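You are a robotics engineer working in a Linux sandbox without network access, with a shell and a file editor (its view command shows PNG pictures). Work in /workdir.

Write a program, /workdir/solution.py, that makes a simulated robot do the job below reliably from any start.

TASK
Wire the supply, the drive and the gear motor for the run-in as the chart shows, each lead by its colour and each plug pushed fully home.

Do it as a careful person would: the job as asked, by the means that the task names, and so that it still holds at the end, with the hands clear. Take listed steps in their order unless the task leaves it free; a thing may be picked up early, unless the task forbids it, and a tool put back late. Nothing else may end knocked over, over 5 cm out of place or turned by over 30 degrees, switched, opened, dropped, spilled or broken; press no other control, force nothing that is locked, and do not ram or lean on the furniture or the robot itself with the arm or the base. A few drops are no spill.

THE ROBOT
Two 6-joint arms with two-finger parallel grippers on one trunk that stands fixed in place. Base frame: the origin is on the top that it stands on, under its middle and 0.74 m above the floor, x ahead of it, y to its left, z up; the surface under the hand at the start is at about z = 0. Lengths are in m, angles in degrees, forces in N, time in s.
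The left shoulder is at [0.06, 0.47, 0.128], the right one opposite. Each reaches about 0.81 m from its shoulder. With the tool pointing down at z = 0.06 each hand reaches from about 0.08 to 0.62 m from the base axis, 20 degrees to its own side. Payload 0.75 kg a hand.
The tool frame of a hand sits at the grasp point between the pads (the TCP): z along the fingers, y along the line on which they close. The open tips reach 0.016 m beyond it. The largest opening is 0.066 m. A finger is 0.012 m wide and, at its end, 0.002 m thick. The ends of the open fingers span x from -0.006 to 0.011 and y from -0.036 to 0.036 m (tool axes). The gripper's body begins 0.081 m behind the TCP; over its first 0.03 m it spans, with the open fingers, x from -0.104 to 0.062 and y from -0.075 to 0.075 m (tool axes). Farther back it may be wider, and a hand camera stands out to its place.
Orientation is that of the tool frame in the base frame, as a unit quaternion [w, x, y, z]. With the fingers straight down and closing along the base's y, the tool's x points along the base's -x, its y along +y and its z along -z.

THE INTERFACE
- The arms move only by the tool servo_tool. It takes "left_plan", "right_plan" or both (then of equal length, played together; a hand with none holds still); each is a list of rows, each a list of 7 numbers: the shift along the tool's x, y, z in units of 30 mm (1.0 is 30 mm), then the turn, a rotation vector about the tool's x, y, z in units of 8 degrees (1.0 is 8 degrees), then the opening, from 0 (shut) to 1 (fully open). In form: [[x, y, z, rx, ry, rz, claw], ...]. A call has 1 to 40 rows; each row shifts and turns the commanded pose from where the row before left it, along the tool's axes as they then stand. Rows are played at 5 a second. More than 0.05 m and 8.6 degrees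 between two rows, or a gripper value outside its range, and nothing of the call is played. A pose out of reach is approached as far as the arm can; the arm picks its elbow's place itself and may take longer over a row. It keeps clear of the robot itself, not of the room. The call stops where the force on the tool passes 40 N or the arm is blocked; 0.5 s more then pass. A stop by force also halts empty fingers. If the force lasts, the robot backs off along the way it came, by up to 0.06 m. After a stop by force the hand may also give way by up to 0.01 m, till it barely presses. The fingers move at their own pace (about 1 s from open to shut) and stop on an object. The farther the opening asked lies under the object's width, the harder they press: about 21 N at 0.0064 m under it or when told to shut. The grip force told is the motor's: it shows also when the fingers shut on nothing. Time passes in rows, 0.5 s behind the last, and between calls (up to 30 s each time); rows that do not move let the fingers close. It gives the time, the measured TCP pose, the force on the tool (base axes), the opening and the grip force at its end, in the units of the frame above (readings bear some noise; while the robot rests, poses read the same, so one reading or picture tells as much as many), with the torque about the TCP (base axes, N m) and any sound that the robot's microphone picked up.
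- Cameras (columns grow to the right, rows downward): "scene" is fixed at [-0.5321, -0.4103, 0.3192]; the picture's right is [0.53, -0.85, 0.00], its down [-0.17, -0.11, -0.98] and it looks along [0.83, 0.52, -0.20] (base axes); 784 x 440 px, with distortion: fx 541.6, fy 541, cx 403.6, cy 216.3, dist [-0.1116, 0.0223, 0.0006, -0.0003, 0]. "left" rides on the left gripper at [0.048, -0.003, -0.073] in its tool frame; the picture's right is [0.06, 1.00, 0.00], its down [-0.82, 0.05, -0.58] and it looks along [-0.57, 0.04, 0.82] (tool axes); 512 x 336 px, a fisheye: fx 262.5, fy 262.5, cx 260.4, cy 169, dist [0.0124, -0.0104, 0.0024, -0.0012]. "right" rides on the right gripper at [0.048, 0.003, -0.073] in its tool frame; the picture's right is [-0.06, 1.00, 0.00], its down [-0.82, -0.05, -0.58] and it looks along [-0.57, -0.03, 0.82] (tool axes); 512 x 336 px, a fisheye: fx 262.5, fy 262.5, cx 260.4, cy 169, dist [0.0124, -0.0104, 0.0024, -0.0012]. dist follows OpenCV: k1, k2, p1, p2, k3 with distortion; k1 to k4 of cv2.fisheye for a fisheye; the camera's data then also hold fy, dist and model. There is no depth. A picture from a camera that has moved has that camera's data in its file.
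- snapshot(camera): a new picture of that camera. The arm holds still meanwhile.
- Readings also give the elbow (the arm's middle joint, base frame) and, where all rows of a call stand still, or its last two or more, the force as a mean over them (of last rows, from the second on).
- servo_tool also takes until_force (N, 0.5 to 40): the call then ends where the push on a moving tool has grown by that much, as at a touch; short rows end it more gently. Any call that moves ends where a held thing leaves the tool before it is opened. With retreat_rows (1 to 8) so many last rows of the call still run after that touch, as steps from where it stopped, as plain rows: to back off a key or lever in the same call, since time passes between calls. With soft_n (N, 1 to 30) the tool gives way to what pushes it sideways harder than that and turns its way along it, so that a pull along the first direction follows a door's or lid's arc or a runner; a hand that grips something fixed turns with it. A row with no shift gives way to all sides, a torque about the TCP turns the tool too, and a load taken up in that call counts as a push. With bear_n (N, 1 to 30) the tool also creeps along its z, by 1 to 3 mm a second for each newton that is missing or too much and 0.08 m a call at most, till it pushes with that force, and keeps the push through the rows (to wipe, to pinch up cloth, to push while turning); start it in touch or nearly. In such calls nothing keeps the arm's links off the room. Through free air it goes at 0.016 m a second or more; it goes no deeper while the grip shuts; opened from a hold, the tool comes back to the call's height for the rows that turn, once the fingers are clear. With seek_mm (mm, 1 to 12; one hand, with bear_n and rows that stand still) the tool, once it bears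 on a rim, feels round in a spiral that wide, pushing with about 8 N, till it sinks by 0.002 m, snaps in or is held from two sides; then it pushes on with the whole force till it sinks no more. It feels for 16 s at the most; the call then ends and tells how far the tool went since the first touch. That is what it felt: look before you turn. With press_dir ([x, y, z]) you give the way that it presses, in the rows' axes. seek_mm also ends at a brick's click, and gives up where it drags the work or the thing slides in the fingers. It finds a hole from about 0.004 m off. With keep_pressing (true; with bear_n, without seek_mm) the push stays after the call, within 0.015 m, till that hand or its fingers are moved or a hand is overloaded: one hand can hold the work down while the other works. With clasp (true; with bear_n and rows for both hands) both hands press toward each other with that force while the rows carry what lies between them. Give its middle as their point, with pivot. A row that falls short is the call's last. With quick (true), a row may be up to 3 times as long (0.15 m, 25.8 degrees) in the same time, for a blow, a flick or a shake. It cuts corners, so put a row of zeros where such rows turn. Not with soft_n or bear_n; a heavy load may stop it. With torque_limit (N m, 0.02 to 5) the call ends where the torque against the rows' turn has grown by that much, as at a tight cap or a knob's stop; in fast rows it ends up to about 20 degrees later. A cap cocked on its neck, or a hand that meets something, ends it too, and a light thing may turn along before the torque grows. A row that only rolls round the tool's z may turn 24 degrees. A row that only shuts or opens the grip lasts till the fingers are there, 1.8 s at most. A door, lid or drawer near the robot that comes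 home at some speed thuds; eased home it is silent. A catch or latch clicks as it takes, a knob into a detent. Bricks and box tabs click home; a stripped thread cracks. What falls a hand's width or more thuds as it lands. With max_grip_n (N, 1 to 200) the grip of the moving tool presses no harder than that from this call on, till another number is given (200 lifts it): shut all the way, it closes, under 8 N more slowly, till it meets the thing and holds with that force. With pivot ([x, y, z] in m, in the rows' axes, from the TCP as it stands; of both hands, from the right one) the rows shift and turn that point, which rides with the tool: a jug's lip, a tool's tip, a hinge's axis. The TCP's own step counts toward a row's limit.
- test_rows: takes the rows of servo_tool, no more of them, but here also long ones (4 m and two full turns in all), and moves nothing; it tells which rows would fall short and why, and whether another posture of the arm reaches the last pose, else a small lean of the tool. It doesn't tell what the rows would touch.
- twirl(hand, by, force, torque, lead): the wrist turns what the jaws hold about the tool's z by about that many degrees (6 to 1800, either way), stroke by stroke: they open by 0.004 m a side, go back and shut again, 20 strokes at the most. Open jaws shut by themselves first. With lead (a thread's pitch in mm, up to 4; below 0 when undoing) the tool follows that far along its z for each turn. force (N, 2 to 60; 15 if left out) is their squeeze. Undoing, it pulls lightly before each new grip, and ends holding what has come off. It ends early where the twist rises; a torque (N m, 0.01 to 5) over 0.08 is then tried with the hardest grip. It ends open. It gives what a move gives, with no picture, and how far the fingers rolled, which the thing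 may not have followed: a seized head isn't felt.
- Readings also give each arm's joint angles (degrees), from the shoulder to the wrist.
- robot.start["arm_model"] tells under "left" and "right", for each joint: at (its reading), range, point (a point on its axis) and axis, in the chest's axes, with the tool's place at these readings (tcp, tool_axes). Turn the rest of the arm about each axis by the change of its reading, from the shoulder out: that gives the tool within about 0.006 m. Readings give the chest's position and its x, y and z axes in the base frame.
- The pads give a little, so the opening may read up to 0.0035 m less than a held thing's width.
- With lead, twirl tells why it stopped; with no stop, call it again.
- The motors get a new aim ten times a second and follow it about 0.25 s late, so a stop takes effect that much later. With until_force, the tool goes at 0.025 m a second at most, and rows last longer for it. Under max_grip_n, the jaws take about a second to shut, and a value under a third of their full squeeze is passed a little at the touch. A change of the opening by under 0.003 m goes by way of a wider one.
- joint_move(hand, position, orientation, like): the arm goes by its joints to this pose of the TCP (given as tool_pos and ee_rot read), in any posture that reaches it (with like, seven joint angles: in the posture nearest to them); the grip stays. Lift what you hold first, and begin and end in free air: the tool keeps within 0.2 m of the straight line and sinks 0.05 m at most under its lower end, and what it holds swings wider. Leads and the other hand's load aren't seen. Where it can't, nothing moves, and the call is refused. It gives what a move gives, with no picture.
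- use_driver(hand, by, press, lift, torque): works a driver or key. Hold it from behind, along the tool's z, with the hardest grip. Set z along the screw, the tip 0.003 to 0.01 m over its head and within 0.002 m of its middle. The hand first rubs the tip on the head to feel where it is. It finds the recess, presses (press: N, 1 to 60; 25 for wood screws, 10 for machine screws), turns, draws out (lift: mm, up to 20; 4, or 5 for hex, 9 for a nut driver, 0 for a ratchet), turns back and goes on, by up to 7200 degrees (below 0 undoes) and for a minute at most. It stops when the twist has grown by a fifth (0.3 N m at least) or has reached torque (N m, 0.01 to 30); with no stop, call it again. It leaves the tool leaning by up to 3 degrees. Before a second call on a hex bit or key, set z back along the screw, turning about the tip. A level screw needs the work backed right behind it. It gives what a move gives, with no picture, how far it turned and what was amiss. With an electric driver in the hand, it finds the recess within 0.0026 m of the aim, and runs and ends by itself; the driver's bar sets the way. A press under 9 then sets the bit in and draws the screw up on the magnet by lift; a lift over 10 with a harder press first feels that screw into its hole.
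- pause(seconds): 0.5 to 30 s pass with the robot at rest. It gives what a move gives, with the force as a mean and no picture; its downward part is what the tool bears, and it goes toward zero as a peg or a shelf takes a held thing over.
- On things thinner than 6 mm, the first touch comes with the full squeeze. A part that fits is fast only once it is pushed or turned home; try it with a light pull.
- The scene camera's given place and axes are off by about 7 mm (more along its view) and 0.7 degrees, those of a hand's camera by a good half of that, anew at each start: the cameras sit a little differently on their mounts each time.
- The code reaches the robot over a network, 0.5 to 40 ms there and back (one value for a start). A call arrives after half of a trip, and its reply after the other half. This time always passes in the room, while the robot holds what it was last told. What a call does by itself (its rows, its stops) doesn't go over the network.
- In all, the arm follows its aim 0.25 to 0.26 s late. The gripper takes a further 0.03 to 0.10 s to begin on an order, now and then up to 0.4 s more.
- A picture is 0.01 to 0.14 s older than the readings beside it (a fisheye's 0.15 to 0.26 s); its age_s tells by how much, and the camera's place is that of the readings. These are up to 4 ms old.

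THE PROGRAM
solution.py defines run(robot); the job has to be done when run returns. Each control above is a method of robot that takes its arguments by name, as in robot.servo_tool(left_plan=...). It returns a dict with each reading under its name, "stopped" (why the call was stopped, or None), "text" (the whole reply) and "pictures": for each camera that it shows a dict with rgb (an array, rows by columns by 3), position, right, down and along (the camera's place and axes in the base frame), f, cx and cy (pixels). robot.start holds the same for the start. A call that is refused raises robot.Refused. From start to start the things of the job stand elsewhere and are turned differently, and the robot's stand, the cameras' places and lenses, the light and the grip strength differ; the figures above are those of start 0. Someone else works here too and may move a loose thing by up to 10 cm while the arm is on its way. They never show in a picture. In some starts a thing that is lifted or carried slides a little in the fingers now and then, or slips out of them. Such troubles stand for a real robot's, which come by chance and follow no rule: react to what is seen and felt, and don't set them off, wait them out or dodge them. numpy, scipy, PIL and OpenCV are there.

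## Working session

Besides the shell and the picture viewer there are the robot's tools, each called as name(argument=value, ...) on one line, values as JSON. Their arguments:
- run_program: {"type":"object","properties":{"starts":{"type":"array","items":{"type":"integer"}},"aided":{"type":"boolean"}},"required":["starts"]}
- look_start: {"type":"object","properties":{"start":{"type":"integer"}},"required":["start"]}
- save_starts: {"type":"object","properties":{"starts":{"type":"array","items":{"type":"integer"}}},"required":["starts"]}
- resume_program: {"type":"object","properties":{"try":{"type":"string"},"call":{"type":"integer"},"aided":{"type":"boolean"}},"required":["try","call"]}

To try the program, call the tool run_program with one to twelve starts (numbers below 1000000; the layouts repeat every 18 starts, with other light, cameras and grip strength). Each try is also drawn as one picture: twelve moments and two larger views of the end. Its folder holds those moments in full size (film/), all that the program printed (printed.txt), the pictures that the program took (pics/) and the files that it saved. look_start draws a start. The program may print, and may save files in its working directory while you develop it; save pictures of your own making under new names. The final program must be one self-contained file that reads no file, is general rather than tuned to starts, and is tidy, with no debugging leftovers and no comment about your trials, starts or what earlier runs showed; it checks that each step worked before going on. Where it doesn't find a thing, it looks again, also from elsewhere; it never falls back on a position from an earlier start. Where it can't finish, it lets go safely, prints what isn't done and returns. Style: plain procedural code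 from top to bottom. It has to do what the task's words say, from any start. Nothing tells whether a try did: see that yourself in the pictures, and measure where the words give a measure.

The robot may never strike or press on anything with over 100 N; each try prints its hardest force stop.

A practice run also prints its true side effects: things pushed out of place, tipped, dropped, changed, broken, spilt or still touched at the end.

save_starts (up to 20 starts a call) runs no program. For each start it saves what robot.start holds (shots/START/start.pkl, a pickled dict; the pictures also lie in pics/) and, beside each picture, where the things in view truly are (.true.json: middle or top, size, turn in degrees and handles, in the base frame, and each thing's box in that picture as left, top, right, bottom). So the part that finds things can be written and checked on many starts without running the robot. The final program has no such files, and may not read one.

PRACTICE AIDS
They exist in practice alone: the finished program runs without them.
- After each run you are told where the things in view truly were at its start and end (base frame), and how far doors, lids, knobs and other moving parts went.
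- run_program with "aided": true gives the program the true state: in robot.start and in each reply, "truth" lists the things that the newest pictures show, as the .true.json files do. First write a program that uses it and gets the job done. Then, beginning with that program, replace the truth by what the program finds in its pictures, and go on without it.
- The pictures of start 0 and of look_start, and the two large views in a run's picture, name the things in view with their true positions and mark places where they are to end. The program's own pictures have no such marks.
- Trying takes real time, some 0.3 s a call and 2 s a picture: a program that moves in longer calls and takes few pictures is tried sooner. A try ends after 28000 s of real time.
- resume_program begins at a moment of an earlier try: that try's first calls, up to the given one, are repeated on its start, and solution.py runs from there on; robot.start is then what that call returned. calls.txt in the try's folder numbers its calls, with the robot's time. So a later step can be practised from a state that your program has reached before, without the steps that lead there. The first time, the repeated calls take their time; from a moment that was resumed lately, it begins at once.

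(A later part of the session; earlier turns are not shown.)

```bash
cd /workdir/dev; wc -l src/*.py; cat src/a_base.py src/b_bench.py src/c_move.py
```

```text
wc: 'src/*.py': No such file or directory
cat: src/a_base.py: No such file or directory
cat: src/b_bench.py: No such file or directory
cat: src/c_move.py: No such file or directory
```

```bash
cd /workdir/dev; cat src/f_route.py src/g_start.py src/h_find.py
```

```text
cat: src/f_route.py: No such file or directory
cat: src/g_start.py: No such file or directory
cat: src/h_find.py: No such file or directory
```

```bash
cd /workdir/dev; cat src/i_pick.py
```

```text
cat: src/i_pick.py: No such file or directory
```

```bash
cd /workdir/dev; cat src/j_insert.py src/k_run.py; cat hook.py build.sh
```

```text
# ---- dev only
import pickle, time, traceback
np.set_printoptions(precision=4, suppress=True, linewidth=200)
LOG = []
LAST = {}
CAP = 580
class Proxy:
    def __init__(s, robot):
        s.r = robot; s.start = robot.start; s.Refused = robot.Refused; s.n = 0
    def __getattr__(s, name):
        f = getattr(s.r, name)
        def call(**kw):
            s.n += 1
            if s.n > CAP: raise RuntimeError('dev cap on calls')
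            r = f(**kw)
            if r.get('truth'): LAST['truth'] = r['truth']
            if 'time' in r: LAST['time'] = r['time']
            if name != 'snapshot':
                LAST['reply'] = r
                if name != 'test_rows': LAST['moved'] = s.n
                LOG.append(('call', s.n, name, kw, {k: v for k, v in r.items() if k not in ('pictures', 'truth')}))
                odd = [k for k in r if 'reach' in k or 'sound' in k or 'hear' in k or 'leant' in k]
                if r.get('stopped') or odd: say('   !! call', s.n + LAST.get('n0', 0), r.get('stopped'), [(k, r[k]) for k in odd])
            LAST['n'] = s.n
            return r
        return call
_look = look
import copy
NOTES = []
def say(*a): NOTES.append(' '.join(str(x) for x in a))
def note(*a): say('[%s]' % (LAST.get('n', 0) + LAST.get('n0', 0)), *a)
def show_held(pose):
    pose = compose((np.zeros(3), tool_axes(0)), pose)
    return (pose[0] * 1000).round(1), Rotation.from_matrix(pose[1]).as_euler('ZYX', degrees=True).round(1)
def show_grip(g):
    return g['hand'], g['colour'], g['socket'], 'cable' if g['cable'] else 'body', g['spot'][0][:2].round(3), round(heading_of(g['spot'])), 's/p/r', g['swing'], g['pitch'], g['roll'], 'open %.3f cost %.1f' % (g['opening'], g['cost'])
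def state(job, full=False):
    st = {k: copy.deepcopy(v) for k, v in job.items() if k not in ('robot', 'views', 'map', *HANDS)}
    st['views'] = []
    if full: st['map'] = {c: m.astype(np.float32) for c, m in job['map'].items()}
    for h in HANDS: st[h] = {k: (bool(v) if k == 'fingers' else copy.deepcopy(v)) for k, v in job[h].items()}
    return st
def look(job, hand):
    LAST['truth'] = None
    v = _look(job, hand)
    v['n'] = LAST['n']
    LOG.append(('view', LAST['n'], v, state(job), LAST['truth']))
    LAST['job'] = job
    return v
def checkpoint(job, **extra):
    st = state(job, True); st.update(extra)
    n = LAST.get('moved', 0) + LAST.get('n0', 0)
    pickle.dump(st, open('check%d.pkl' % n, 'wb')); say('checkpoint', n)
def restore(robot, run, n):
    job = pickle.load(open('/workdir/runs/%s/check%d.pkl' % (run, n), 'rb')); job['robot'] = robot; job.setdefault('last roll', 0); LAST['n0'] = n
    take_reading(job, robot.start)
    return job
def dump():
    open('notes.txt', 'w').write('\n'.join(NOTES) + '\n')
    out = [(e[0], e[1], {k: x for k, x in e[2].items() if k not in ('image', 'open')}, *e[3:]) if e[0] == 'view' else e for e in LOG]
    if 'job' in LAST: out.append(('end', LAST['n'], state(LAST['job'])))
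    pickle.dump(out, open('log.pkl', 'wb'))
_run = run
def run(robot):
    t = time.process_time()
    try:
        _run(Proxy(robot))
    except Exception:
        print(traceback.format_exc()[-1500:])
    finally:
        dump(); print('cpu %.0f s, robot time %s, calls %s' % (time.process_time() - t, LAST.get('time'), LAST.get('n')))
#!/bin/bash
# usage: build.sh [experiment.py ...]   (dev build with logging hook)
cd /workdir; cat src/*.py "$@" dev/hook.py > solution.py; python3 -c "import ast;ast.parse(open('solution.py').read())" && wc -l solution.pycat: src/j_insert.py: No such file or directory
cat: src/k_run.py: No such file or directory
```

```bash
cd /workdir; wc -l src/*.py; cat src/a_base.py src/b_bench.py
```

```text
   219 src/a_base.py
    90 src/b_bench.py
   126 src/c_move.py
   175 src/d_calib.py
   102 src/e_plug.py
   192 src/f_route.py
    93 src/g_start.py
   307 src/h_find.py
   438 src/i_pick.py
   242 src/j_insert.py
   137 src/k_run.py
  2121 total
"""Wire the supply, the drive and the gear motor with the four coloured leads.

Lengths are in metres and angles in degrees.  The bench frame has its origin on the bench under the middle of the
drive's face, x into the faces, y to the left along them and z up.  A pose is a pair (position, rotation matrix).
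"""
import functools
import itertools

import cv2
import numpy as np
from scipy import ndimage
from scipy.spatial.transform import Rotation

HANDS = ("left", "right")
SIDE = {"left": 1.0, "right": -1.0}
COLOURS = ("red", "black", "orange", "green")

# The three faces stand in one plane; each socket is a coloured disc at this place along it.
SOCKETS = {
    "24 V": ("red", 0.299), "12 V": ("red", 0.249), "0 V": ("black", 0.199),
    "+": ("red", 0.081), "-": ("black", 0.029), "MOTOR": ("orange", -0.027), "ENCODER": ("green", -0.083),
    "motor POWER": ("orange", -0.211), "motor ENCODER": ("green", -0.269),
}
SOCKET_HEIGHT = 0.048
DISC_RADIUS = 0.0135

# The arm: shoulder, elbow offset, link lengths and joint ranges.
SHOULDER = np.array([0.06, 0.47, 0.1283])
ELBOW = np.array([0.05956, 0.0, 0.3])
FOREARM = 0.3
HAND_LENGTH = 0.2
JOINT_LOW = np.array([-172.0, -100.0, 20.0, -120.0, 12.0, -172.5])
JOINT_HIGH = np.array([172.0, 67.0, 174.0, 120.0, 122.0, 172.5])
FULL_OPENING = 0.066
TIP_REACH = 0.016


# ---------------------------------------------------------------- geometry

def unit(v):
    v = np.asarray(v, float)
    return v / (np.linalg.norm(v, axis=-1, keepdims=True) + 1e-12)


def wrap(angle):
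    return (angle + 180.0) % 360.0 - 180.0


def ramp(value, zero, one):
    return np.clip((value - zero) / (one - zero), 0.0, 1.0)


def rot_x(angle):
    c, s = np.cos(np.radians(angle)), np.sin(np.radians(angle))
    return np.array([[1, 0, 0], [0, c, -s], [0, s, c]])


def rot_y(angle):
    c, s = np.cos(np.radians(angle)), np.sin(np.radians(angle))
    return np.array([[c, 0, s], [0, 1, 0], [-s, 0, c]])


def rot_z(angle):
    c, s = np.cos(np.radians(angle)), np.sin(np.radians(angle))
    return np.array([[c, -s, 0], [s, c, 0], [0, 0, 1]])


def turn(vector):
    return cv2.Rodrigues(np.radians(np.asarray(vector, float)))[0]


def turn_of(matrix):
    return Rotation.from_matrix(matrix).as_rotvec(degrees=True)


def rolled(pose, angle):
    return pose[0], pose[1] @ rot_x(angle)


def compose(outer, inner):
    return outer[0] + outer[1] @ inner[0], outer[1] @ inner[1]


def moved(pose, shift):
    return pose[0] + shift, pose[1]


def invert(pose):
    return -pose[1].T @ pose[0], pose[1].T


def apply(pose, points):
    return np.asarray(points, float) @ pose[1].T + pose[0]


def tool_axes(heading, pitch=0.0, roll=0.0):
    """Fingers down with the camera looking toward the heading; pitch leans the fingertips that way."""
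    return rot_z(heading) @ rot_y(-pitch) @ rot_x(roll) @ rot_y(180)


def tool_angles(axes):
    heading, pitch, roll = Rotation.from_matrix(axes @ rot_y(180)).as_euler("ZYX", degrees=True)
    return np.array([heading, -pitch, roll])


def least_squares(residual, start, centre, spread, rounds=4):
    """Robust Gauss-Newton fit of residuals (in standard deviations) with a normal prior on the parameters."""
    x = np.array(start, float)
    for done in range(rounds):
        error = residual(x)
        slope = np.array([(residual(x + step) - error) / 1e-3 for step in np.diag(spread) * 1e-3]).T
        scale = max(2.0, 2.0 * np.median(abs(error))) if len(error) else 1.0
        weighted = slope / (1.0 + (error / scale) ** 2)[:, None] if done else slope
        x -= spread * np.linalg.solve(weighted.T @ slope + np.eye(len(x)), weighted.T @ error + (x - centre) / spread)
    return x


# ---------------------------------------------------------------- kinematics

def shoulder(hand):
    return SHOULDER * [1, SIDE[hand], 1]


def arm_chain(hand, q):
    """Elbow, wrist and tool pose at these joint angles."""
    upper = rot_z(-SIDE[hand] * q[0]) @ rot_y(q[1])
    fore = upper @ rot_y(q[2] - 90)
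    axes = fore @ rot_x(-SIDE[hand] * q[3]) @ rot_y(q[4]) @ rot_x(-SIDE[hand] * q[5]) @ rot_y(90)
    elbow = shoulder(hand) + upper @ ELBOW
    wrist = elbow + FOREARM * fore[:, 0]
    return elbow, wrist, (wrist + HAND_LENGTH * axes[:, 2], axes)


def forward(hand, q):
    return arm_chain(hand, q)[2]


def inverse(hand, pose):
    """Joint angles (elbow up) for a tool pose, or None beyond the arm's length."""
    to_wrist = pose[0] - HAND_LENGTH * pose[1][:, 2] - shoulder(hand)
    out, span, upper = np.hypot(*to_wrist[:2]), np.linalg.norm(to_wrist), np.linalg.norm(ELBOW)
    if not 0.05 < span < upper + FOREARM - 1e-4:
        return None
    swing = np.degrees(np.arctan2(to_wrist[1], to_wrist[0]))
    rise = np.arctan2(to_wrist[2], out) + np.arccos((upper ** 2 + span ** 2 - FOREARM ** 2) / (2 * upper * span))
    lean = 90 - np.degrees(rise + np.arctan2(ELBOW[0], ELBOW[2]))
    droop = np.degrees(np.arctan2(upper * np.sin(rise) - to_wrist[2], out - upper * np.cos(rise)))
    m = (rot_z(swing) @ rot_y(droop)).T @ pose[1] @ rot_y(-90)
    twist, bend, roll = np.degrees([np.arctan2(m[1, 0], -m[2, 0]), np.arccos(np.clip(m[0, 0], -1, 1)),
                                    np.arctan2(m[0, 1], m[0, 2])])
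    return np.array([-SIDE[hand] * swing, lean, droop - lean + 90, -SIDE[hand] * twist, bend, -SIDE[hand] * roll])


def jacobian(hand, q):
    """Shift (m) and turn (degrees) of the tool for a degree of each joint."""
    p, axes = forward(hand, q)
    poses = [forward(hand, q + step) for step in np.eye(6) * 1e-3]
    return np.array([np.r_[a - p, turn_of(b @ axes.T)] for a, b in poses]).T / 1e-3


# ---------------------------------------------------------------- pictures

def given_camera(picture):
    u, _, vt = np.linalg.svd(np.array([picture["right"], picture["down"], picture["along"]]).T)
    return np.array(picture["position"], float), u @ vt


def lens(picture, slope):
    """Distance from the picture's middle, in focal lengths, of a ray this many radians off the axis."""
    k = picture["dist"]
    if picture["model"] == "fisheye":
        return slope * np.polyval([k[3], k[2], k[1], k[0], 1.0], slope ** 2)
    r = np.tan(np.minimum(slope, 1.0))
    return r * np.polyval([k[4], k[1], k[0], 1.0], r ** 2)


def project(picture, points):
    """Pixels of points given in the camera's frame."""
    across = np.hypot(points[..., 0], points[..., 1]) + 1e-12
    scale = lens(picture, np.arctan2(across, points[..., 2])) / across
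    return points[..., :2] * scale[..., None] * [picture["f"], picture["fy"]] + [picture["cx"], picture["cy"]]


def rays(picture, pixels):
    flat = (np.asarray(pixels, float) - [picture["cx"], picture["cy"]]) / [picture["f"], picture["fy"]]
    slopes = np.linspace(0, 1.5 if picture["model"] == "fisheye" else 1.0, 600)
    slope = np.interp(np.linalg.norm(flat, axis=-1), lens(picture, slopes), slopes)[..., None]
    return np.concatenate([unit(flat) * np.sin(slope), np.cos(slope)], axis=-1)


def on_level(picture, camera, pixels, height):
    ray = rays(picture, pixels) @ camera[1].T
    return camera[0] + ray * ((height - camera[0][2]) / np.minimum(ray[..., 2:], -1e-3))


def sample(image, pixels):
    if image.ndim == 3:
        return np.stack([sample(image[..., k], pixels) for k in range(image.shape[2])], axis=-1)
    return ndimage.map_coordinates(image, [pixels[..., 1], pixels[..., 0]], output=float, order=1, mode="nearest")


def inside(picture, pixels, margin):
    rows, columns = picture["rgb"].shape[:2]
    return np.all((pixels >= margin) & (pixels <= [columns - 1 - margin, rows - 1 - margin]), axis=-1)


def likeness(rgb, colour):
    """How much (0 to 1) each colour value looks like the named colour."""
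    r, g, b = np.moveaxis(np.asarray(rgb, np.float32), -1, 0)
    hue = (g - b) / (np.maximum(r - np.minimum(g, b), 0) + 5)
    if colour == "red":
        return ramp((r - np.maximum(g, b)) / (r + 10), 0.2, 0.42) * ramp(hue, 0.24, 0.14)
    if colour == "orange":
        return ramp((r - b) / (r + 10), 0.3, 0.5) * ramp(hue, 0.15, 0.25) * ramp(hue, 0.62, 0.52)
    if colour == "green":
        return ramp((g - r) / (g + 10), 0.22, 0.38) * ramp((g - b) / (g + 10), 0.04, 0.18)
    if colour == "blue":
        return ramp((b - r) / (b + 10), 0.17, 0.3) * ramp((b - g) / (b + 10), 0.0, 0.1)
    return ramp(np.maximum(np.maximum(r, g), b), 70, 40)


# ---------------------------------------------------------------- finding the sockets

def socket_place(name):
    return np.array([0.0, SOCKETS[name][1], SOCKET_HEIGHT])


def bench_pose(place):
    return np.array([place[0], place[1], 0.0]), rot_z(place[2])


def blobs(picture, colour):
    """Middles of the small compact patches that are greener, or else redder, than their surroundings."""
    redness = cv2.cvtColor(np.ascontiguousarray(picture["rgb"], np.uint8), cv2.COLOR_RGB2Lab)[..., 1]
    tint = (cv2.GaussianBlur(redness.astype(float), (3, 3), 0) - cv2.medianBlur(redness, 61)) * (-1 if colour == "green" else 1)
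    mask = ndimage.binary_fill_holes(tint > np.maximum(10, 0.4 * ndimage.maximum_filter(tint, 9))).astype(np.uint8)
    _, _, stats, middles = cv2.connectedComponentsWithStats(mask)
    size, longest = stats[:, cv2.CC_STAT_AREA], stats[:, 2:4].max(axis=1)
    return middles[(size >= 6) & (longest < 60) & (size > 0.15 * longest ** 2)]


def find_bench(picture):
    """Rough (x, y, turn) of the row of sockets from one picture, or None."""
    camera = given_camera(picture)
    names = [name for name in SOCKETS if SOCKETS[name][0] != "black"]
    places = np.array([socket_place(name) for name in names])
    pixels = {colour: blobs(picture, colour) for colour in ("red", "orange", "green")}
    seen = []
    for k, name in enumerate(names):
        for pixel in pixels[SOCKETS[name][0]]:
            spot = on_level(picture, camera, pixel, SOCKET_HEIGHT)
            if spot[0] > 0 and np.hypot(*spot[:2]) < 0.7:
                seen.append((k, pixel, spot))
    best = (3.0, None)
    for (i, _, a), (j, _, b) in itertools.combinations(seen, 2):
        apart = places[i, 1] - places[j, 1]
        if apart < 0.1 or abs(np.linalg.norm(a - b) / apart - 1) > 0.15:
            continue
        along = (a - b) / apart
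        expected = project(picture, apply(invert(camera), a + np.outer(places[:, 1] - places[i, 1], along)))
        matches = {}
        for k, pixel, _ in seen:
            miss = np.linalg.norm(pixel - expected[k]) / picture["f"] * np.linalg.norm(a - camera[0])
            if miss < matches.get(k, (0.009,))[0]:
                matches[k] = (miss, pixel)
        score = sum(1 - 0.5 * miss / 0.009 for miss, _ in matches.values())
        place = np.r_[(a - places[i, 1] * along)[:2], np.degrees(np.arctan2(-along[0], along[1]))]
        if score > best[0] and apply(invert(bench_pose(place)), camera[0])[0] < -0.03:
            best = (score, place, matches)
    if best[1] is None:
        return None
    _, place, matches = best

    def residual(x):
        view = camera[0] + x[3:6], turn(x[6:]) @ camera[1]
        expected = project(picture, apply(compose(invert(view), bench_pose(x)), places[list(matches)]))
        return (expected - [pixel for _, pixel in matches.values()]).ravel()

    start, askew = np.r_[place, np.zeros(6)], 3.0 if picture["model"] == "fisheye" else 0.7
    return least_squares(residual, start, start, np.r_[0.1, 0.1, 10, [0.005] * 3, [askew] * 3])[:3]


def supply_socket(bench, picture):
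    """The supply's socket from which the chart's red line starts, or None if the picture does not show it.

    Two red dots stand side by side there, 24 V on the left, and one of them has no line.
    """
    camera, image = compose(invert(bench_pose(bench)), given_camera(picture)), np.asarray(picture["rgb"], np.uint8)
    sight = rays(picture, np.moveaxis(np.indices(image.shape[:2])[::-1], 0, -1)) @ camera[1].T
    ahead = (CHART_DEPTH - camera[0] @ CHART_NORMAL) / np.maximum(sight @ CHART_NORMAL, 1e-3)
    places = camera[0] + sight * ahead[..., None]
    paper = cv2.medianBlur(image, 15) + 1.0
    red, green, blue = np.moveaxis(image / paper, -1, 0)
    ink = (red - green > 0.14) & (green - blue < 0.3 * (red - green)) & (face_likeness(paper) > 0.5)
    on_chart = (abs(places[..., 1]) < 0.4) & (abs(places[..., 2] - 0.17) < 0.11)
    labels, count = ndimage.label(ink & on_chart, np.ones((3, 3)))
    marks = [places[labels == k] for k in range(1, count + 1)]
    dots = [mark.mean(axis=0) for mark in marks if 0.01 < np.linalg.norm(np.ptp(mark, axis=0)) < 0.03]
    lines = [mark for mark in marks if np.linalg.norm(np.ptp(mark, axis=0)) > 0.07]
    for dot, line in itertools.product(dots, lines):
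        end = line[(np.linalg.norm(line - dot, axis=1) < 0.045) & (abs(line[:, 2] - dot[2]) < 0.008)]
        at_top = dot[2] > max(line[:, 2].min() + 0.04, line[:, 2].max() - 0.025)
        if len(end) and at_top and 0.016 < abs(end[:, 1].mean() - dot[1]) < 0.04:
            return "24 V" if end[:, 1].mean() > dot[1] else "12 V"
    return None


CHART_NORMAL = np.array([0.87, 0.0, -0.5])
CHART_DEPTH = 0.17
```

```bash
cd /workdir; cat src/c_move.py src/f_route.py src/g_start.py
```

```text
# ---------------------------------------------------------------- moving the arms

def take_reading(job, reply):
    """Keep the joint angles (sharpened by the finer reading of the tool's place) and the grip of both arms."""
    for hand in HANDS:
        q = np.delete(np.array(reply[hand + "_joint angles"], float), 2)
        slope = jacobian(hand, q)[:3]
        miss = reply[hand + "_tool_pos"] - forward(hand, q)[0]
        job[hand]["q"] = q + slope.T @ np.linalg.solve(slope @ slope.T + 0.003 ** 2 * np.eye(3), miss)
        job[hand]["opening"] = reply[hand + "_opening"]
        job[hand]["force"] = np.array(reply.get(hand + "_mean force", reply[hand + "_wrist_force"]), float)


def footing(hand, bench, errors):
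    """The pose that takes places worked out from an arm's joints into the bench frame."""
    tilt = turn([errors[15], errors[16], 0.0])
    return compose(invert(bench_pose(bench)), (shoulder(hand) - tilt @ shoulder(hand) + errors[12:15], tilt))


def tool(job, hand, q=None):
    """The true pose of the tool in the bench frame."""
    arm = job[hand]
    return compose(arm["footing"], forward(hand, (arm["q"] if q is None else q) + arm["errors"][:6]))


def joints_for(job, hand, pose):
    """The joint readings at which the tool truly has this pose, or None where the arm cannot."""
    q = inverse(hand, compose(invert(job[hand]["footing"]), pose))
    if q is None:
        return None
    q = q - job[hand]["errors"][:6]
    return q if np.all(q > JOINT_LOW) and np.all(q < JOINT_HIGH) else None


def friction_band(hand, q):
    """How far each joint's command leads it at rest under its load, and how much more it takes to move it."""
    out = np.hypot(*(arm_chain(hand, q)[1] - shoulder(hand))[:2])
    return np.array([0.0, 0.25 - 3.2 * out, -0.45, -0.1, 0.0, 0.0]), np.array([0.11, 0.3 + 1.7 * out, 0.32, 0.04, 0.04, 0.04])


def send(job, hand, aims, opening=None, rest=1):
    """Play commanded joint angles as rows and wait; True if the arm was not stopped."""
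    arm = job[hand]
    arm["claw"] = arm["claw"] if opening is None else float(np.clip(opening / FULL_OPENING, 0, 1))
    rows, last = [], forward(hand, arm["aim"])
    for aim in aims:
        goal = forward(hand, aim)
        spin = turn_of(last[1].T @ goal[1])
        parts = int(max(np.linalg.norm(goal[0] - last[0]) / 0.045, np.linalg.norm(spin) / 8.2)) + 1
        for part in range(parts):
            axes = last[1] @ turn(spin * part / parts)
            rows.append([*(axes.T @ (goal[0] - last[0]) / parts / 0.03), *(spin / parts / 8), arm["claw"]])
        last, arm["aim"] = goal, aim
    rows += [[0.0] * 6 + [arm["claw"]]] * rest
    for first in range(0, len(rows), 40):
        reply = job["robot"].servo_tool(**{hand + "_plan": np.array(rows[first:first + 40]).tolist()})
        take_reading(job, reply)
        job["heard"] += " " + str(reply.get("heard", ""))
        if reply["stopped"] or any("out of reach" in key for key in reply):
            arm["aim"], arm["stopped"] = arm["q"].copy(), reply["stopped"]
            arm["unsure"] = not (reply["stopped"] and "now the measured one" in reply["stopped"])
            return False
    return True


def follow(job, hand, path, opening=None, rest=1, learn=0.7):
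    """Lead the joints through these angles, each command ahead by the joint's friction, and learn that friction.

    The motors' aims follow a command only once it is some way off, so the wrist rolls a little before the last one.
    """
    arm = job[hand]
    aims, last, way = [], arm["q"], np.zeros(6, int)
    for q in path:
        way = np.where(abs(q - last) > 0.02, np.sign(q - last), way).astype(int)
        sag, friction = friction_band(hand, q)
        aims.append(q + sag + way * friction + arm["lag"][0] + way * arm["lag"][1])
        last = q
    free = send(job, hand, aims[:-1] + [aims[-1] + [0, 0, 0, 0, 0, ROLL_BACK], aims[-1]], opening, rest)
    if free:
        miss = learn * np.clip(last - arm["q"], -0.6, 0.6)
        arm["lag"] += [miss * np.r_[0.7 * abs(way[:3]), 1, 1, 0.5], miss * np.r_[0.3 * way[:3], 0, 0, 0]]
        arm["lag"] = np.clip(arm["lag"], [[-1.2], [-0.08]], [[1.2], [0.3]])
    return free


def wound_heading(job, hand, q):
    """The tool's heading, counted on beyond half a turn as the wrist rolls."""
    rough = SIDE[hand] * (q[5] - q[0]) - job["bench"][2]
    return rough + wrap(tool_angles(tool(job, hand, q)[1])[0] - rough)


def joint_path(start, goal):
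    return list(np.linspace(start, goal, int(abs(goal - start).max() / 3) + 2)[1:])


def straight_path(job, hand, start, goal, step=0.02):
    """Joint angles along the straight line between two sets of joint angles, or None where it leaves the reach."""
    ends = []
    for q in (start, goal):
        place, axes = tool(job, hand, q)
        ends.append(np.r_[place, wound_heading(job, hand, q), tool_angles(axes)[1:]])
    change = ends[1] - ends[0]
    count = int(max(np.linalg.norm(change[:3]) / step, np.linalg.norm(change[3:]) / 7.0)) + 1
    path = []
    for k in range(1, count):
        between = ends[0] + change * k / count
        path.append(joints_for(job, hand, (between[:3], tool_axes(*between[3:]))))
    return None if any(q is None for q in path) else path + [goal]


def nudge_for(job, hand, pose, point):
    """The joint step that brings a point of the tool to its place in this pose; the angles count for less."""
    arm = job[hand]
    now = tool(job, hand)
    to_bench = arm["footing"][1]
    slope = jacobian(hand, arm["q"] + arm["errors"][:6])
    spin = to_bench @ slope[3:]
    shift = to_bench @ slope[:3] + np.cross(np.radians(spin.T), now[1] @ point).T
    miss = np.r_[(apply(pose, point) - apply(now, point)) / 0.0003, turn_of(pose[1] @ now[1].T) / 0.6]
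    slope = np.vstack([shift / 0.0003, spin / 0.6])
    return np.linalg.solve(slope.T @ slope + 0.05 * np.eye(6), slope.T @ miss)


ROLL_BACK = 1.6


# ---------------------------------------------------------------- keeping clear

def hand_balls(opening):
    """Balls (middle in the tool's frame, radius) that cover the fingers, the gripper and the wrist."""
    finger = np.array([[-0.004, 0.001, 0.014, 0.002], [0.004, 0.001, 0.014, 0.002], [0.001, 0.005, 0.002, 0.007],
                       [0.0, 0.008, -0.013, 0.011], [-0.001, 0.012, -0.032, 0.016], [0.0, 0.011, -0.055, 0.02],
                       [-0.0185, 0.013, -0.054, 0.008]])
    finger[:, 1] += opening / 2
    body = [[0, y, -0.1, 0.025] for y in (-0.055, -0.02, 0.02, 0.055)]
    body += [[x, 0, -0.11, 0.032] for x in (-0.08, -0.045, 0.04)] + [[0.048, 0, -0.085, 0.024]]
    return np.vstack([finger, finger * [1, -1, 1, 1], body, [[0, 0, -0.145, 0.04], [0, 0, -HAND_LENGTH, 0.04]]])


def arm_balls(job, hand, q, opening):
    """The balls of the hand with its load, of the elbow's flanks and, last, eight along the arm, in the bench frame."""
    elbow, wrist, pose = arm_chain(hand, q + job[hand]["errors"][:6])
    balls = np.vstack([*job[hand]["load"], hand_balls(opening)])
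    flanks = elbow + np.outer([0.04, -0.04], rot_z(-SIDE[hand] * q[0])[:, 1])
    links = np.vstack([flanks, np.linspace(wrist, elbow, 6)[1:], np.linspace(elbow, shoulder(hand), 5)[1:4]])
    return apply(job[hand]["footing"], np.vstack([apply(pose, balls[:, :3]), links])), np.r_[balls[:, 3], LINK_RADII]


def box_distance(points, boxes):
    beyond = np.maximum(boxes[:, 0] - points[..., None, :], points[..., None, :] - boxes[:, 1])
    return (np.linalg.norm(np.maximum(beyond, 0), axis=-1) + np.minimum(beyond.max(axis=-1), 0)).min(axis=-1)


def drum_distance(points, drums):
    off = np.linalg.norm(points[..., None, :2] - drums[:, :2], axis=-1) - drums[:, 2]
    above = points[..., 2:] - drums[:, 3]
    return (np.hypot(np.maximum(off, 0), np.maximum(above, 0)) + np.minimum(np.maximum(off, above), 0)).min(axis=-1)


def robot_distance(points):
    """Distance of points in the base frame from the robot's post and from the feet of the post and the arms."""
    post = np.hypot(points[..., 0] + POST_LEAN * (points[..., 2] - 0.085), points[..., 1]) - 0.022
    return np.minimum(post, drum_distance(points, ROBOT_FEET))


def device_distance(job, points):
    """Distance of points in the bench frame from the devices and from the plugs that are in."""
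    plugs = [socket_place(name) + [[-0.045, -0.009, -0.009], [0, 0.009, 0.009]] for name in job["plugged"]]
    return np.minimum(box_distance(points, np.array(list(BOXES) + plugs)), drum_distance(points, MOTOR_DRUM))


def clearance(job, hand, q, opening):
    """The least gap between an arm and the things around it; only the fingers may come down to the bench.

    The robot keeps clear of itself by its own readings.
    """
    points, radii = arm_balls(job, hand, q, opening)
    other, pose, balls = HANDS[hand == "left"], forward(hand, q), hand_balls(opening)
    others, other_radii = arm_balls(job, other, job[other]["q"], FULL_OPENING)
    chart = np.max([0.087 - points @ CHART_NORMAL, points[:, 2] - 0.29, abs(points[:, 1]) - 0.33], axis=0)
    return min((device_distance(job, points) - radii).min(), (chart - radii)[:-3].min(),
               (points[:, 2] - radii)[radii > 0.02].min() - 0.012,
               (robot_distance(apply(pose, balls[:, :3])) - balls[:, 3]).min(),
               robot_distance(apply(bench_pose(job["bench"]), points[-8:-3])).min() - 0.07,
               (np.linalg.norm(points[:, None] - others, axis=-1) - radii[:, None] - other_radii).min() - 0.02)


def feasible(job, hand, pose, opening, margin):
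    """Joint angles for a pose that is in reach and clear by the margin, else None."""
    q = joints_for(job, hand, pose)
    if q is None or np.min([q - JOINT_LOW, JOINT_HIGH - q]) < min(3.0, 600 * margin):
        return None
    return q if clearance(job, hand, q, opening) >= margin else None


def softness(q):
    """A cost for an elbow that is nearly straight."""
    return 3 * ramp(q[2], 65, 30)


def ways_round(job, hand, start, goal):
    """Lists of joint angles to pass between two postures: straight, then ever higher and wider."""
    yield []
    ends = [tool(job, hand, q) for q in (start, goal)]
    for height in (0.11, 0.17, 0.24, 0.33):
        lifted = [(np.r_[place[:2], max(place[2], height)], axes) for place, axes in ends]
        drawn = [(np.r_[np.clip(place[0], -0.13, -0.1), place[1:]], axes) for place, axes in lifted]
        for poses in (lifted[:1], lifted[1:], lifted, drawn, [lifted[0], *drawn, lifted[1]]):
            stops = [joints_for(job, hand, pose) for pose in poses]
            if all(q is not None for q in stops):
                yield stops
    for height in (0.2, 0.33):
        raised = [raised_posture(hand, q, height) for q in (start, goal)]
        yield raised
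        yield [raised[0], np.r_[raised[0][:5], raised[1][5]], raised[1]]


def ways_aside(job, hand, start, goal):
    """Ways that begin or end along the faces, for an arm that is too stretched to rise."""
    shift = [0, 0.12 * own_side(job, hand), 0.015]
    first, last = (joints_for(job, hand, moved(tool(job, hand, q), shift)) for q in (start, goal))
    if first is not None:
        yield from ([first] + stops for stops in ways_round(job, hand, first, goal))
    if last is not None:
        yield from (stops + [last] for stops in ways_round(job, hand, start, last))


def raised_posture(hand, q, height):
    """Fingers straight down at this height, with the same swing of the arm and roll of the wrist."""
    out = np.clip(np.hypot(*(arm_chain(hand, q)[1] - shoulder(hand))[:2]), 0.28, 0.4)
    plain = inverse(hand, (np.r_[shoulder(hand)[:2] + [out, 0], height], tool_axes(0)))
    return np.r_[q[0], plain[1:5], q[5]]


def route(job, hand, start, goal, opening, margin):
    """A clear path of joint angles from one posture to another, or None."""
    needed = min(margin, *(clearance(job, hand, q, opening) - 0.002 for q in (start, goal)))
    lowest = min(tool(job, hand, q)[0][2] for q in (start, goal)) - 0.005
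    for stops in itertools.chain(ways_round(job, hand, start, goal), ways_aside(job, hand, start, goal)):
        path = []
        for a, b in zip([start] + stops, stops + [goal]):
            path += straight_path(job, hand, a, b) or joint_path(a, b)
        if all(clearance(job, hand, q, opening) >= needed and tool(job, hand, q)[0][2] > min(lowest, 0.1) for q in path):
            return path
    return None


def take_over(job, hand, rise=0.01):
    """Give the arm a known command just above where it stands."""
    place, axes = forward(hand, job[hand]["q"])
    aim = inverse(hand, (place + [0, 0, rise], axes))
    aim = job[hand]["q"] if aim is None else aim
    place, axes = forward(hand, aim)
    quaternion = np.roll(Rotation.from_matrix(axes).as_quat(), 1)
    try:
        take_reading(job, job["robot"].joint_move(hand=hand, position=place.tolist(), orientation=quaternion.tolist()))
    except job["robot"].Refused:
        aim = job[hand]["q"]
    job[hand].update(aim=aim.copy(), unsure=False)


def go(job, hand, goal, opening=None, margin=0.015):
    """Travel to these joint angles, if there are any, through free air; True if the arm got there."""
    arm = job[hand]
    for _ in range(0 if goal is None else 2):
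        if arm["unsure"]:
            take_over(job, hand)
        path = route(job, hand, arm["q"], goal, max(arm["opening"], opening or 0), margin)
        if path is None:
            return False
        if follow(job, hand, path, opening, rest=2):
            return True
        if arm["load"] and arm["stopped"]:
            break
    return False


def slide(job, hand, pose, opening=None, rest=1, learn=0.6):
    """Move the tool straight to a pose close by; True if it got there unhindered."""
    if job[hand]["unsure"]:
        take_over(job, hand, 0.0)
    goal = joints_for(job, hand, pose)
    path = None if goal is None else straight_path(job, hand, job[hand]["q"], goal, 0.008)
    return path is not None and follow(job, hand, path, opening, rest, learn)


def park(job, hand):
    goal = raised_posture(hand, np.zeros(6), 0.32)
    return abs(job[hand]["q"] - goal).max() < 3 or go(job, hand, goal) or go(job, hand, goal, margin=0.002)


def work_with(job, hand):
    """Get the other arm out of this one's way."""
    park(job, HANDS[hand == "left"])
    job["working"] = hand


def nearest_posture(job, hand, place, heading, pitch, opening, margin):
    """Joint angles at or near a wished pose that are in reach and clear, or None."""
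    options = itertools.product((0, 0.03, -0.03, 0.06), (0, 0.04, -0.04, 0.08, -0.08), (0, 0.03, 0.06), (0, -15, 15, -30),
                                (0, 15, -15, 30, -30), (0, 25, -25))
    for *shift, lean, roll, swing in sorted(options, key=lambda x: np.linalg.norm(np.divide(x, [.03, .04, .03, 12, 15, 20]))):
        q = feasible(job, hand, (np.add(place, shift), tool_axes(heading + swing, pitch + lean, roll)), opening, margin)
        if q is not None and softness(q) < 2.5:
            return q
    return None


BOXES = np.array([[[0, 0.164, 0], [0.12, 0.334, 0.11]], [[0, -0.115, 0], [0.07, 0.115, 0.1]],
                  [[0, -0.305, 0], [0.05, -0.175, 0.097]], [[0.05, -0.41, 0], [0.18, -0.26, 0.14]]])
MOTOR_DRUM = np.array([[0.098, -0.322, 0.031, 0.262]])
LINK_RADII = (0.019, 0.019, 0.03, 0.025, 0.025, 0.03, 0.035, 0.027, 0.027, 0.027)
ROBOT_FEET = np.array([[0, 0, 0.057, 0.058], [-0.004, 0, 0.035, 0.085]] + [
    [x, y, radius, height] for y in (0.47, -0.47)
    for x, radius, height in ((0.066, 0.12, 0.012), (0.062, 0.112, 0.088), (0.06, 0.05, 0.17), (-0.08, 0.11, 0.08))])
POST_LEAN = 0.31


# ---------------------------------------------------------------- getting ready

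def new_job(robot):
    job = {"robot": robot, "views": [], "plugged": [], "bench": None, "heard": "", "working": None, "failed": [], "steps": 0, "last roll": 0,
           "chart": dict(CHART), "map": {}, "lying": {}, "expected": {}, "setbacks": dict.fromkeys(COLOURS, 0)}
    for colour in COLOURS:
        forget(job, colour)
    for hand in HANDS:
        job[hand] = {"errors": np.zeros(18), "lag": np.zeros((2, 6)), "claw": 1.0, "fingers": None, "unsure": True, "load": []}
    take_reading(job, robot.start)
    for hand in HANDS:
        job[hand]["mount"] = compose(invert(forward(hand, job[hand]["q"])), given_camera(robot.start["pictures"][hand]))
    return job


def assume_bench(job, place):
    job["bench"] = job["rough bench"] = place
    for hand in HANDS:
        job[hand]["footing"] = footing(hand, place, job[hand]["errors"])


def own_side(job, hand):
    """1 where the arm stands at the left end of the row of sockets, -1 at the right end."""
    return np.sign(apply(invert(bench_pose(job["bench"])), shoulder(hand))[1])


def learn_arm(job, hand):
    """Look at the sockets from several sides, to learn how the arm and its camera truly stand."""
    side, views = own_side(job, hand), []
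    for x, y, z, heading, pitch in CALIBRATION_POSES:
        known = sum(len(view["discs"]) for view in views) >= 6
        margin = 0.02 if known else 0.045
        goal = nearest_posture(job, hand, (x, side * y, z), side * heading, pitch, FULL_OPENING, margin)
        if goal is None or not go(job, hand, goal, FULL_OPENING, margin):
            continue
        view = look(job, hand)
        view.update(discs=disc_edges(view, camera_of(job, view), 16 if known else 45), survey=z > 0.12)
        views.append(view)
        job["views"].append(view)
        if len(views) > 2:
            job[hand]["fingers"] = finger_edges(job, views)
        calibrate(job)
    for view in views:
        view["open"] = finger_distance(job, view)
        view["discs"] = disc_edges(view, camera_of(job, view), 6)
    calibrate(job)
    return sum(len(view["discs"]) for view in views) >= 8


def first_pictures(job):
    """The scene camera's picture at the start, then new ones as the hands tour high above the bench."""
    yield job["robot"].start["pictures"]["scene"]
    for x, y, heading, pitch, cameras in TOUR:
        for hand in HANDS:
            take_over(job, hand)
            goal = inverse(hand, (np.array([x, SIDE[hand] * y, TOUR_HEIGHT]), tool_axes(SIDE[hand] * heading, pitch)))
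            raised = raised_posture(hand, job[hand]["q"], TOUR_HEIGHT)
            follow(job, hand, joint_path(job[hand]["q"], raised) + joint_path(raised, goal), FULL_OPENING, rest=2)
        for camera in cameras:
            yield job["robot"].snapshot(camera=camera)["pictures"][camera]


def get_ready(job):
    """Find the sockets, read the chart, learn both arms and find the leads; False if the sockets are not found."""
    for picture in first_pictures(job):
        place = find_bench(picture) if job["bench"] is None else job["bench"]
        if place is not None:
            assume_bench(job, place)
            source = supply_socket(place, picture)
            note("bench", place, "chart", source)
            if source is not None:
                job["chart"]["red"] = source, "+"
                break
    if job["bench"] is None:
        return False
    learnt = []
    for hand in HANDS:
        work_with(job, hand)
        learnt.append(learn_arm(job, hand))
    note("learnt", learnt, [sum(len(view["discs"]) for view in job["views"] if view["hand"] == hand) for hand in HANDS])
    for view in job["views"]:
        if view["survey"]:
            notice(job, view)
    return any(learnt)


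CHART = {"red": ("24 V", "+"), "black": ("0 V", "-"), "orange": ("MOTOR", "motor POWER"), "green": ("ENCODER", "motor ENCODER")}
TOUR = ((0.36, 0.47, 0, 0, ("scene",)), (0.08, 0.17, -10, 20, ("scene", *HANDS)), (0.54, 0.35, -150, -25, HANDS))
TOUR_HEIGHT = 0.35
CALIBRATION_POSES = ((-0.1, 0.17, 0.19, 0, 0), (-0.1, 0.03, 0.15, 0, 8), (-0.09, 0.12, 0.1, -50, 5), (-0.06, 0.04, 0.075, 0, 15),
                     (-0.1, 0.12, 0.1, 50, 5), (-0.075, 0.24, 0.08, 0, 22), (-0.14, 0.25, 0.2, 0, -15), (-0.12, 0.08, 0.2, 0, -20))
```

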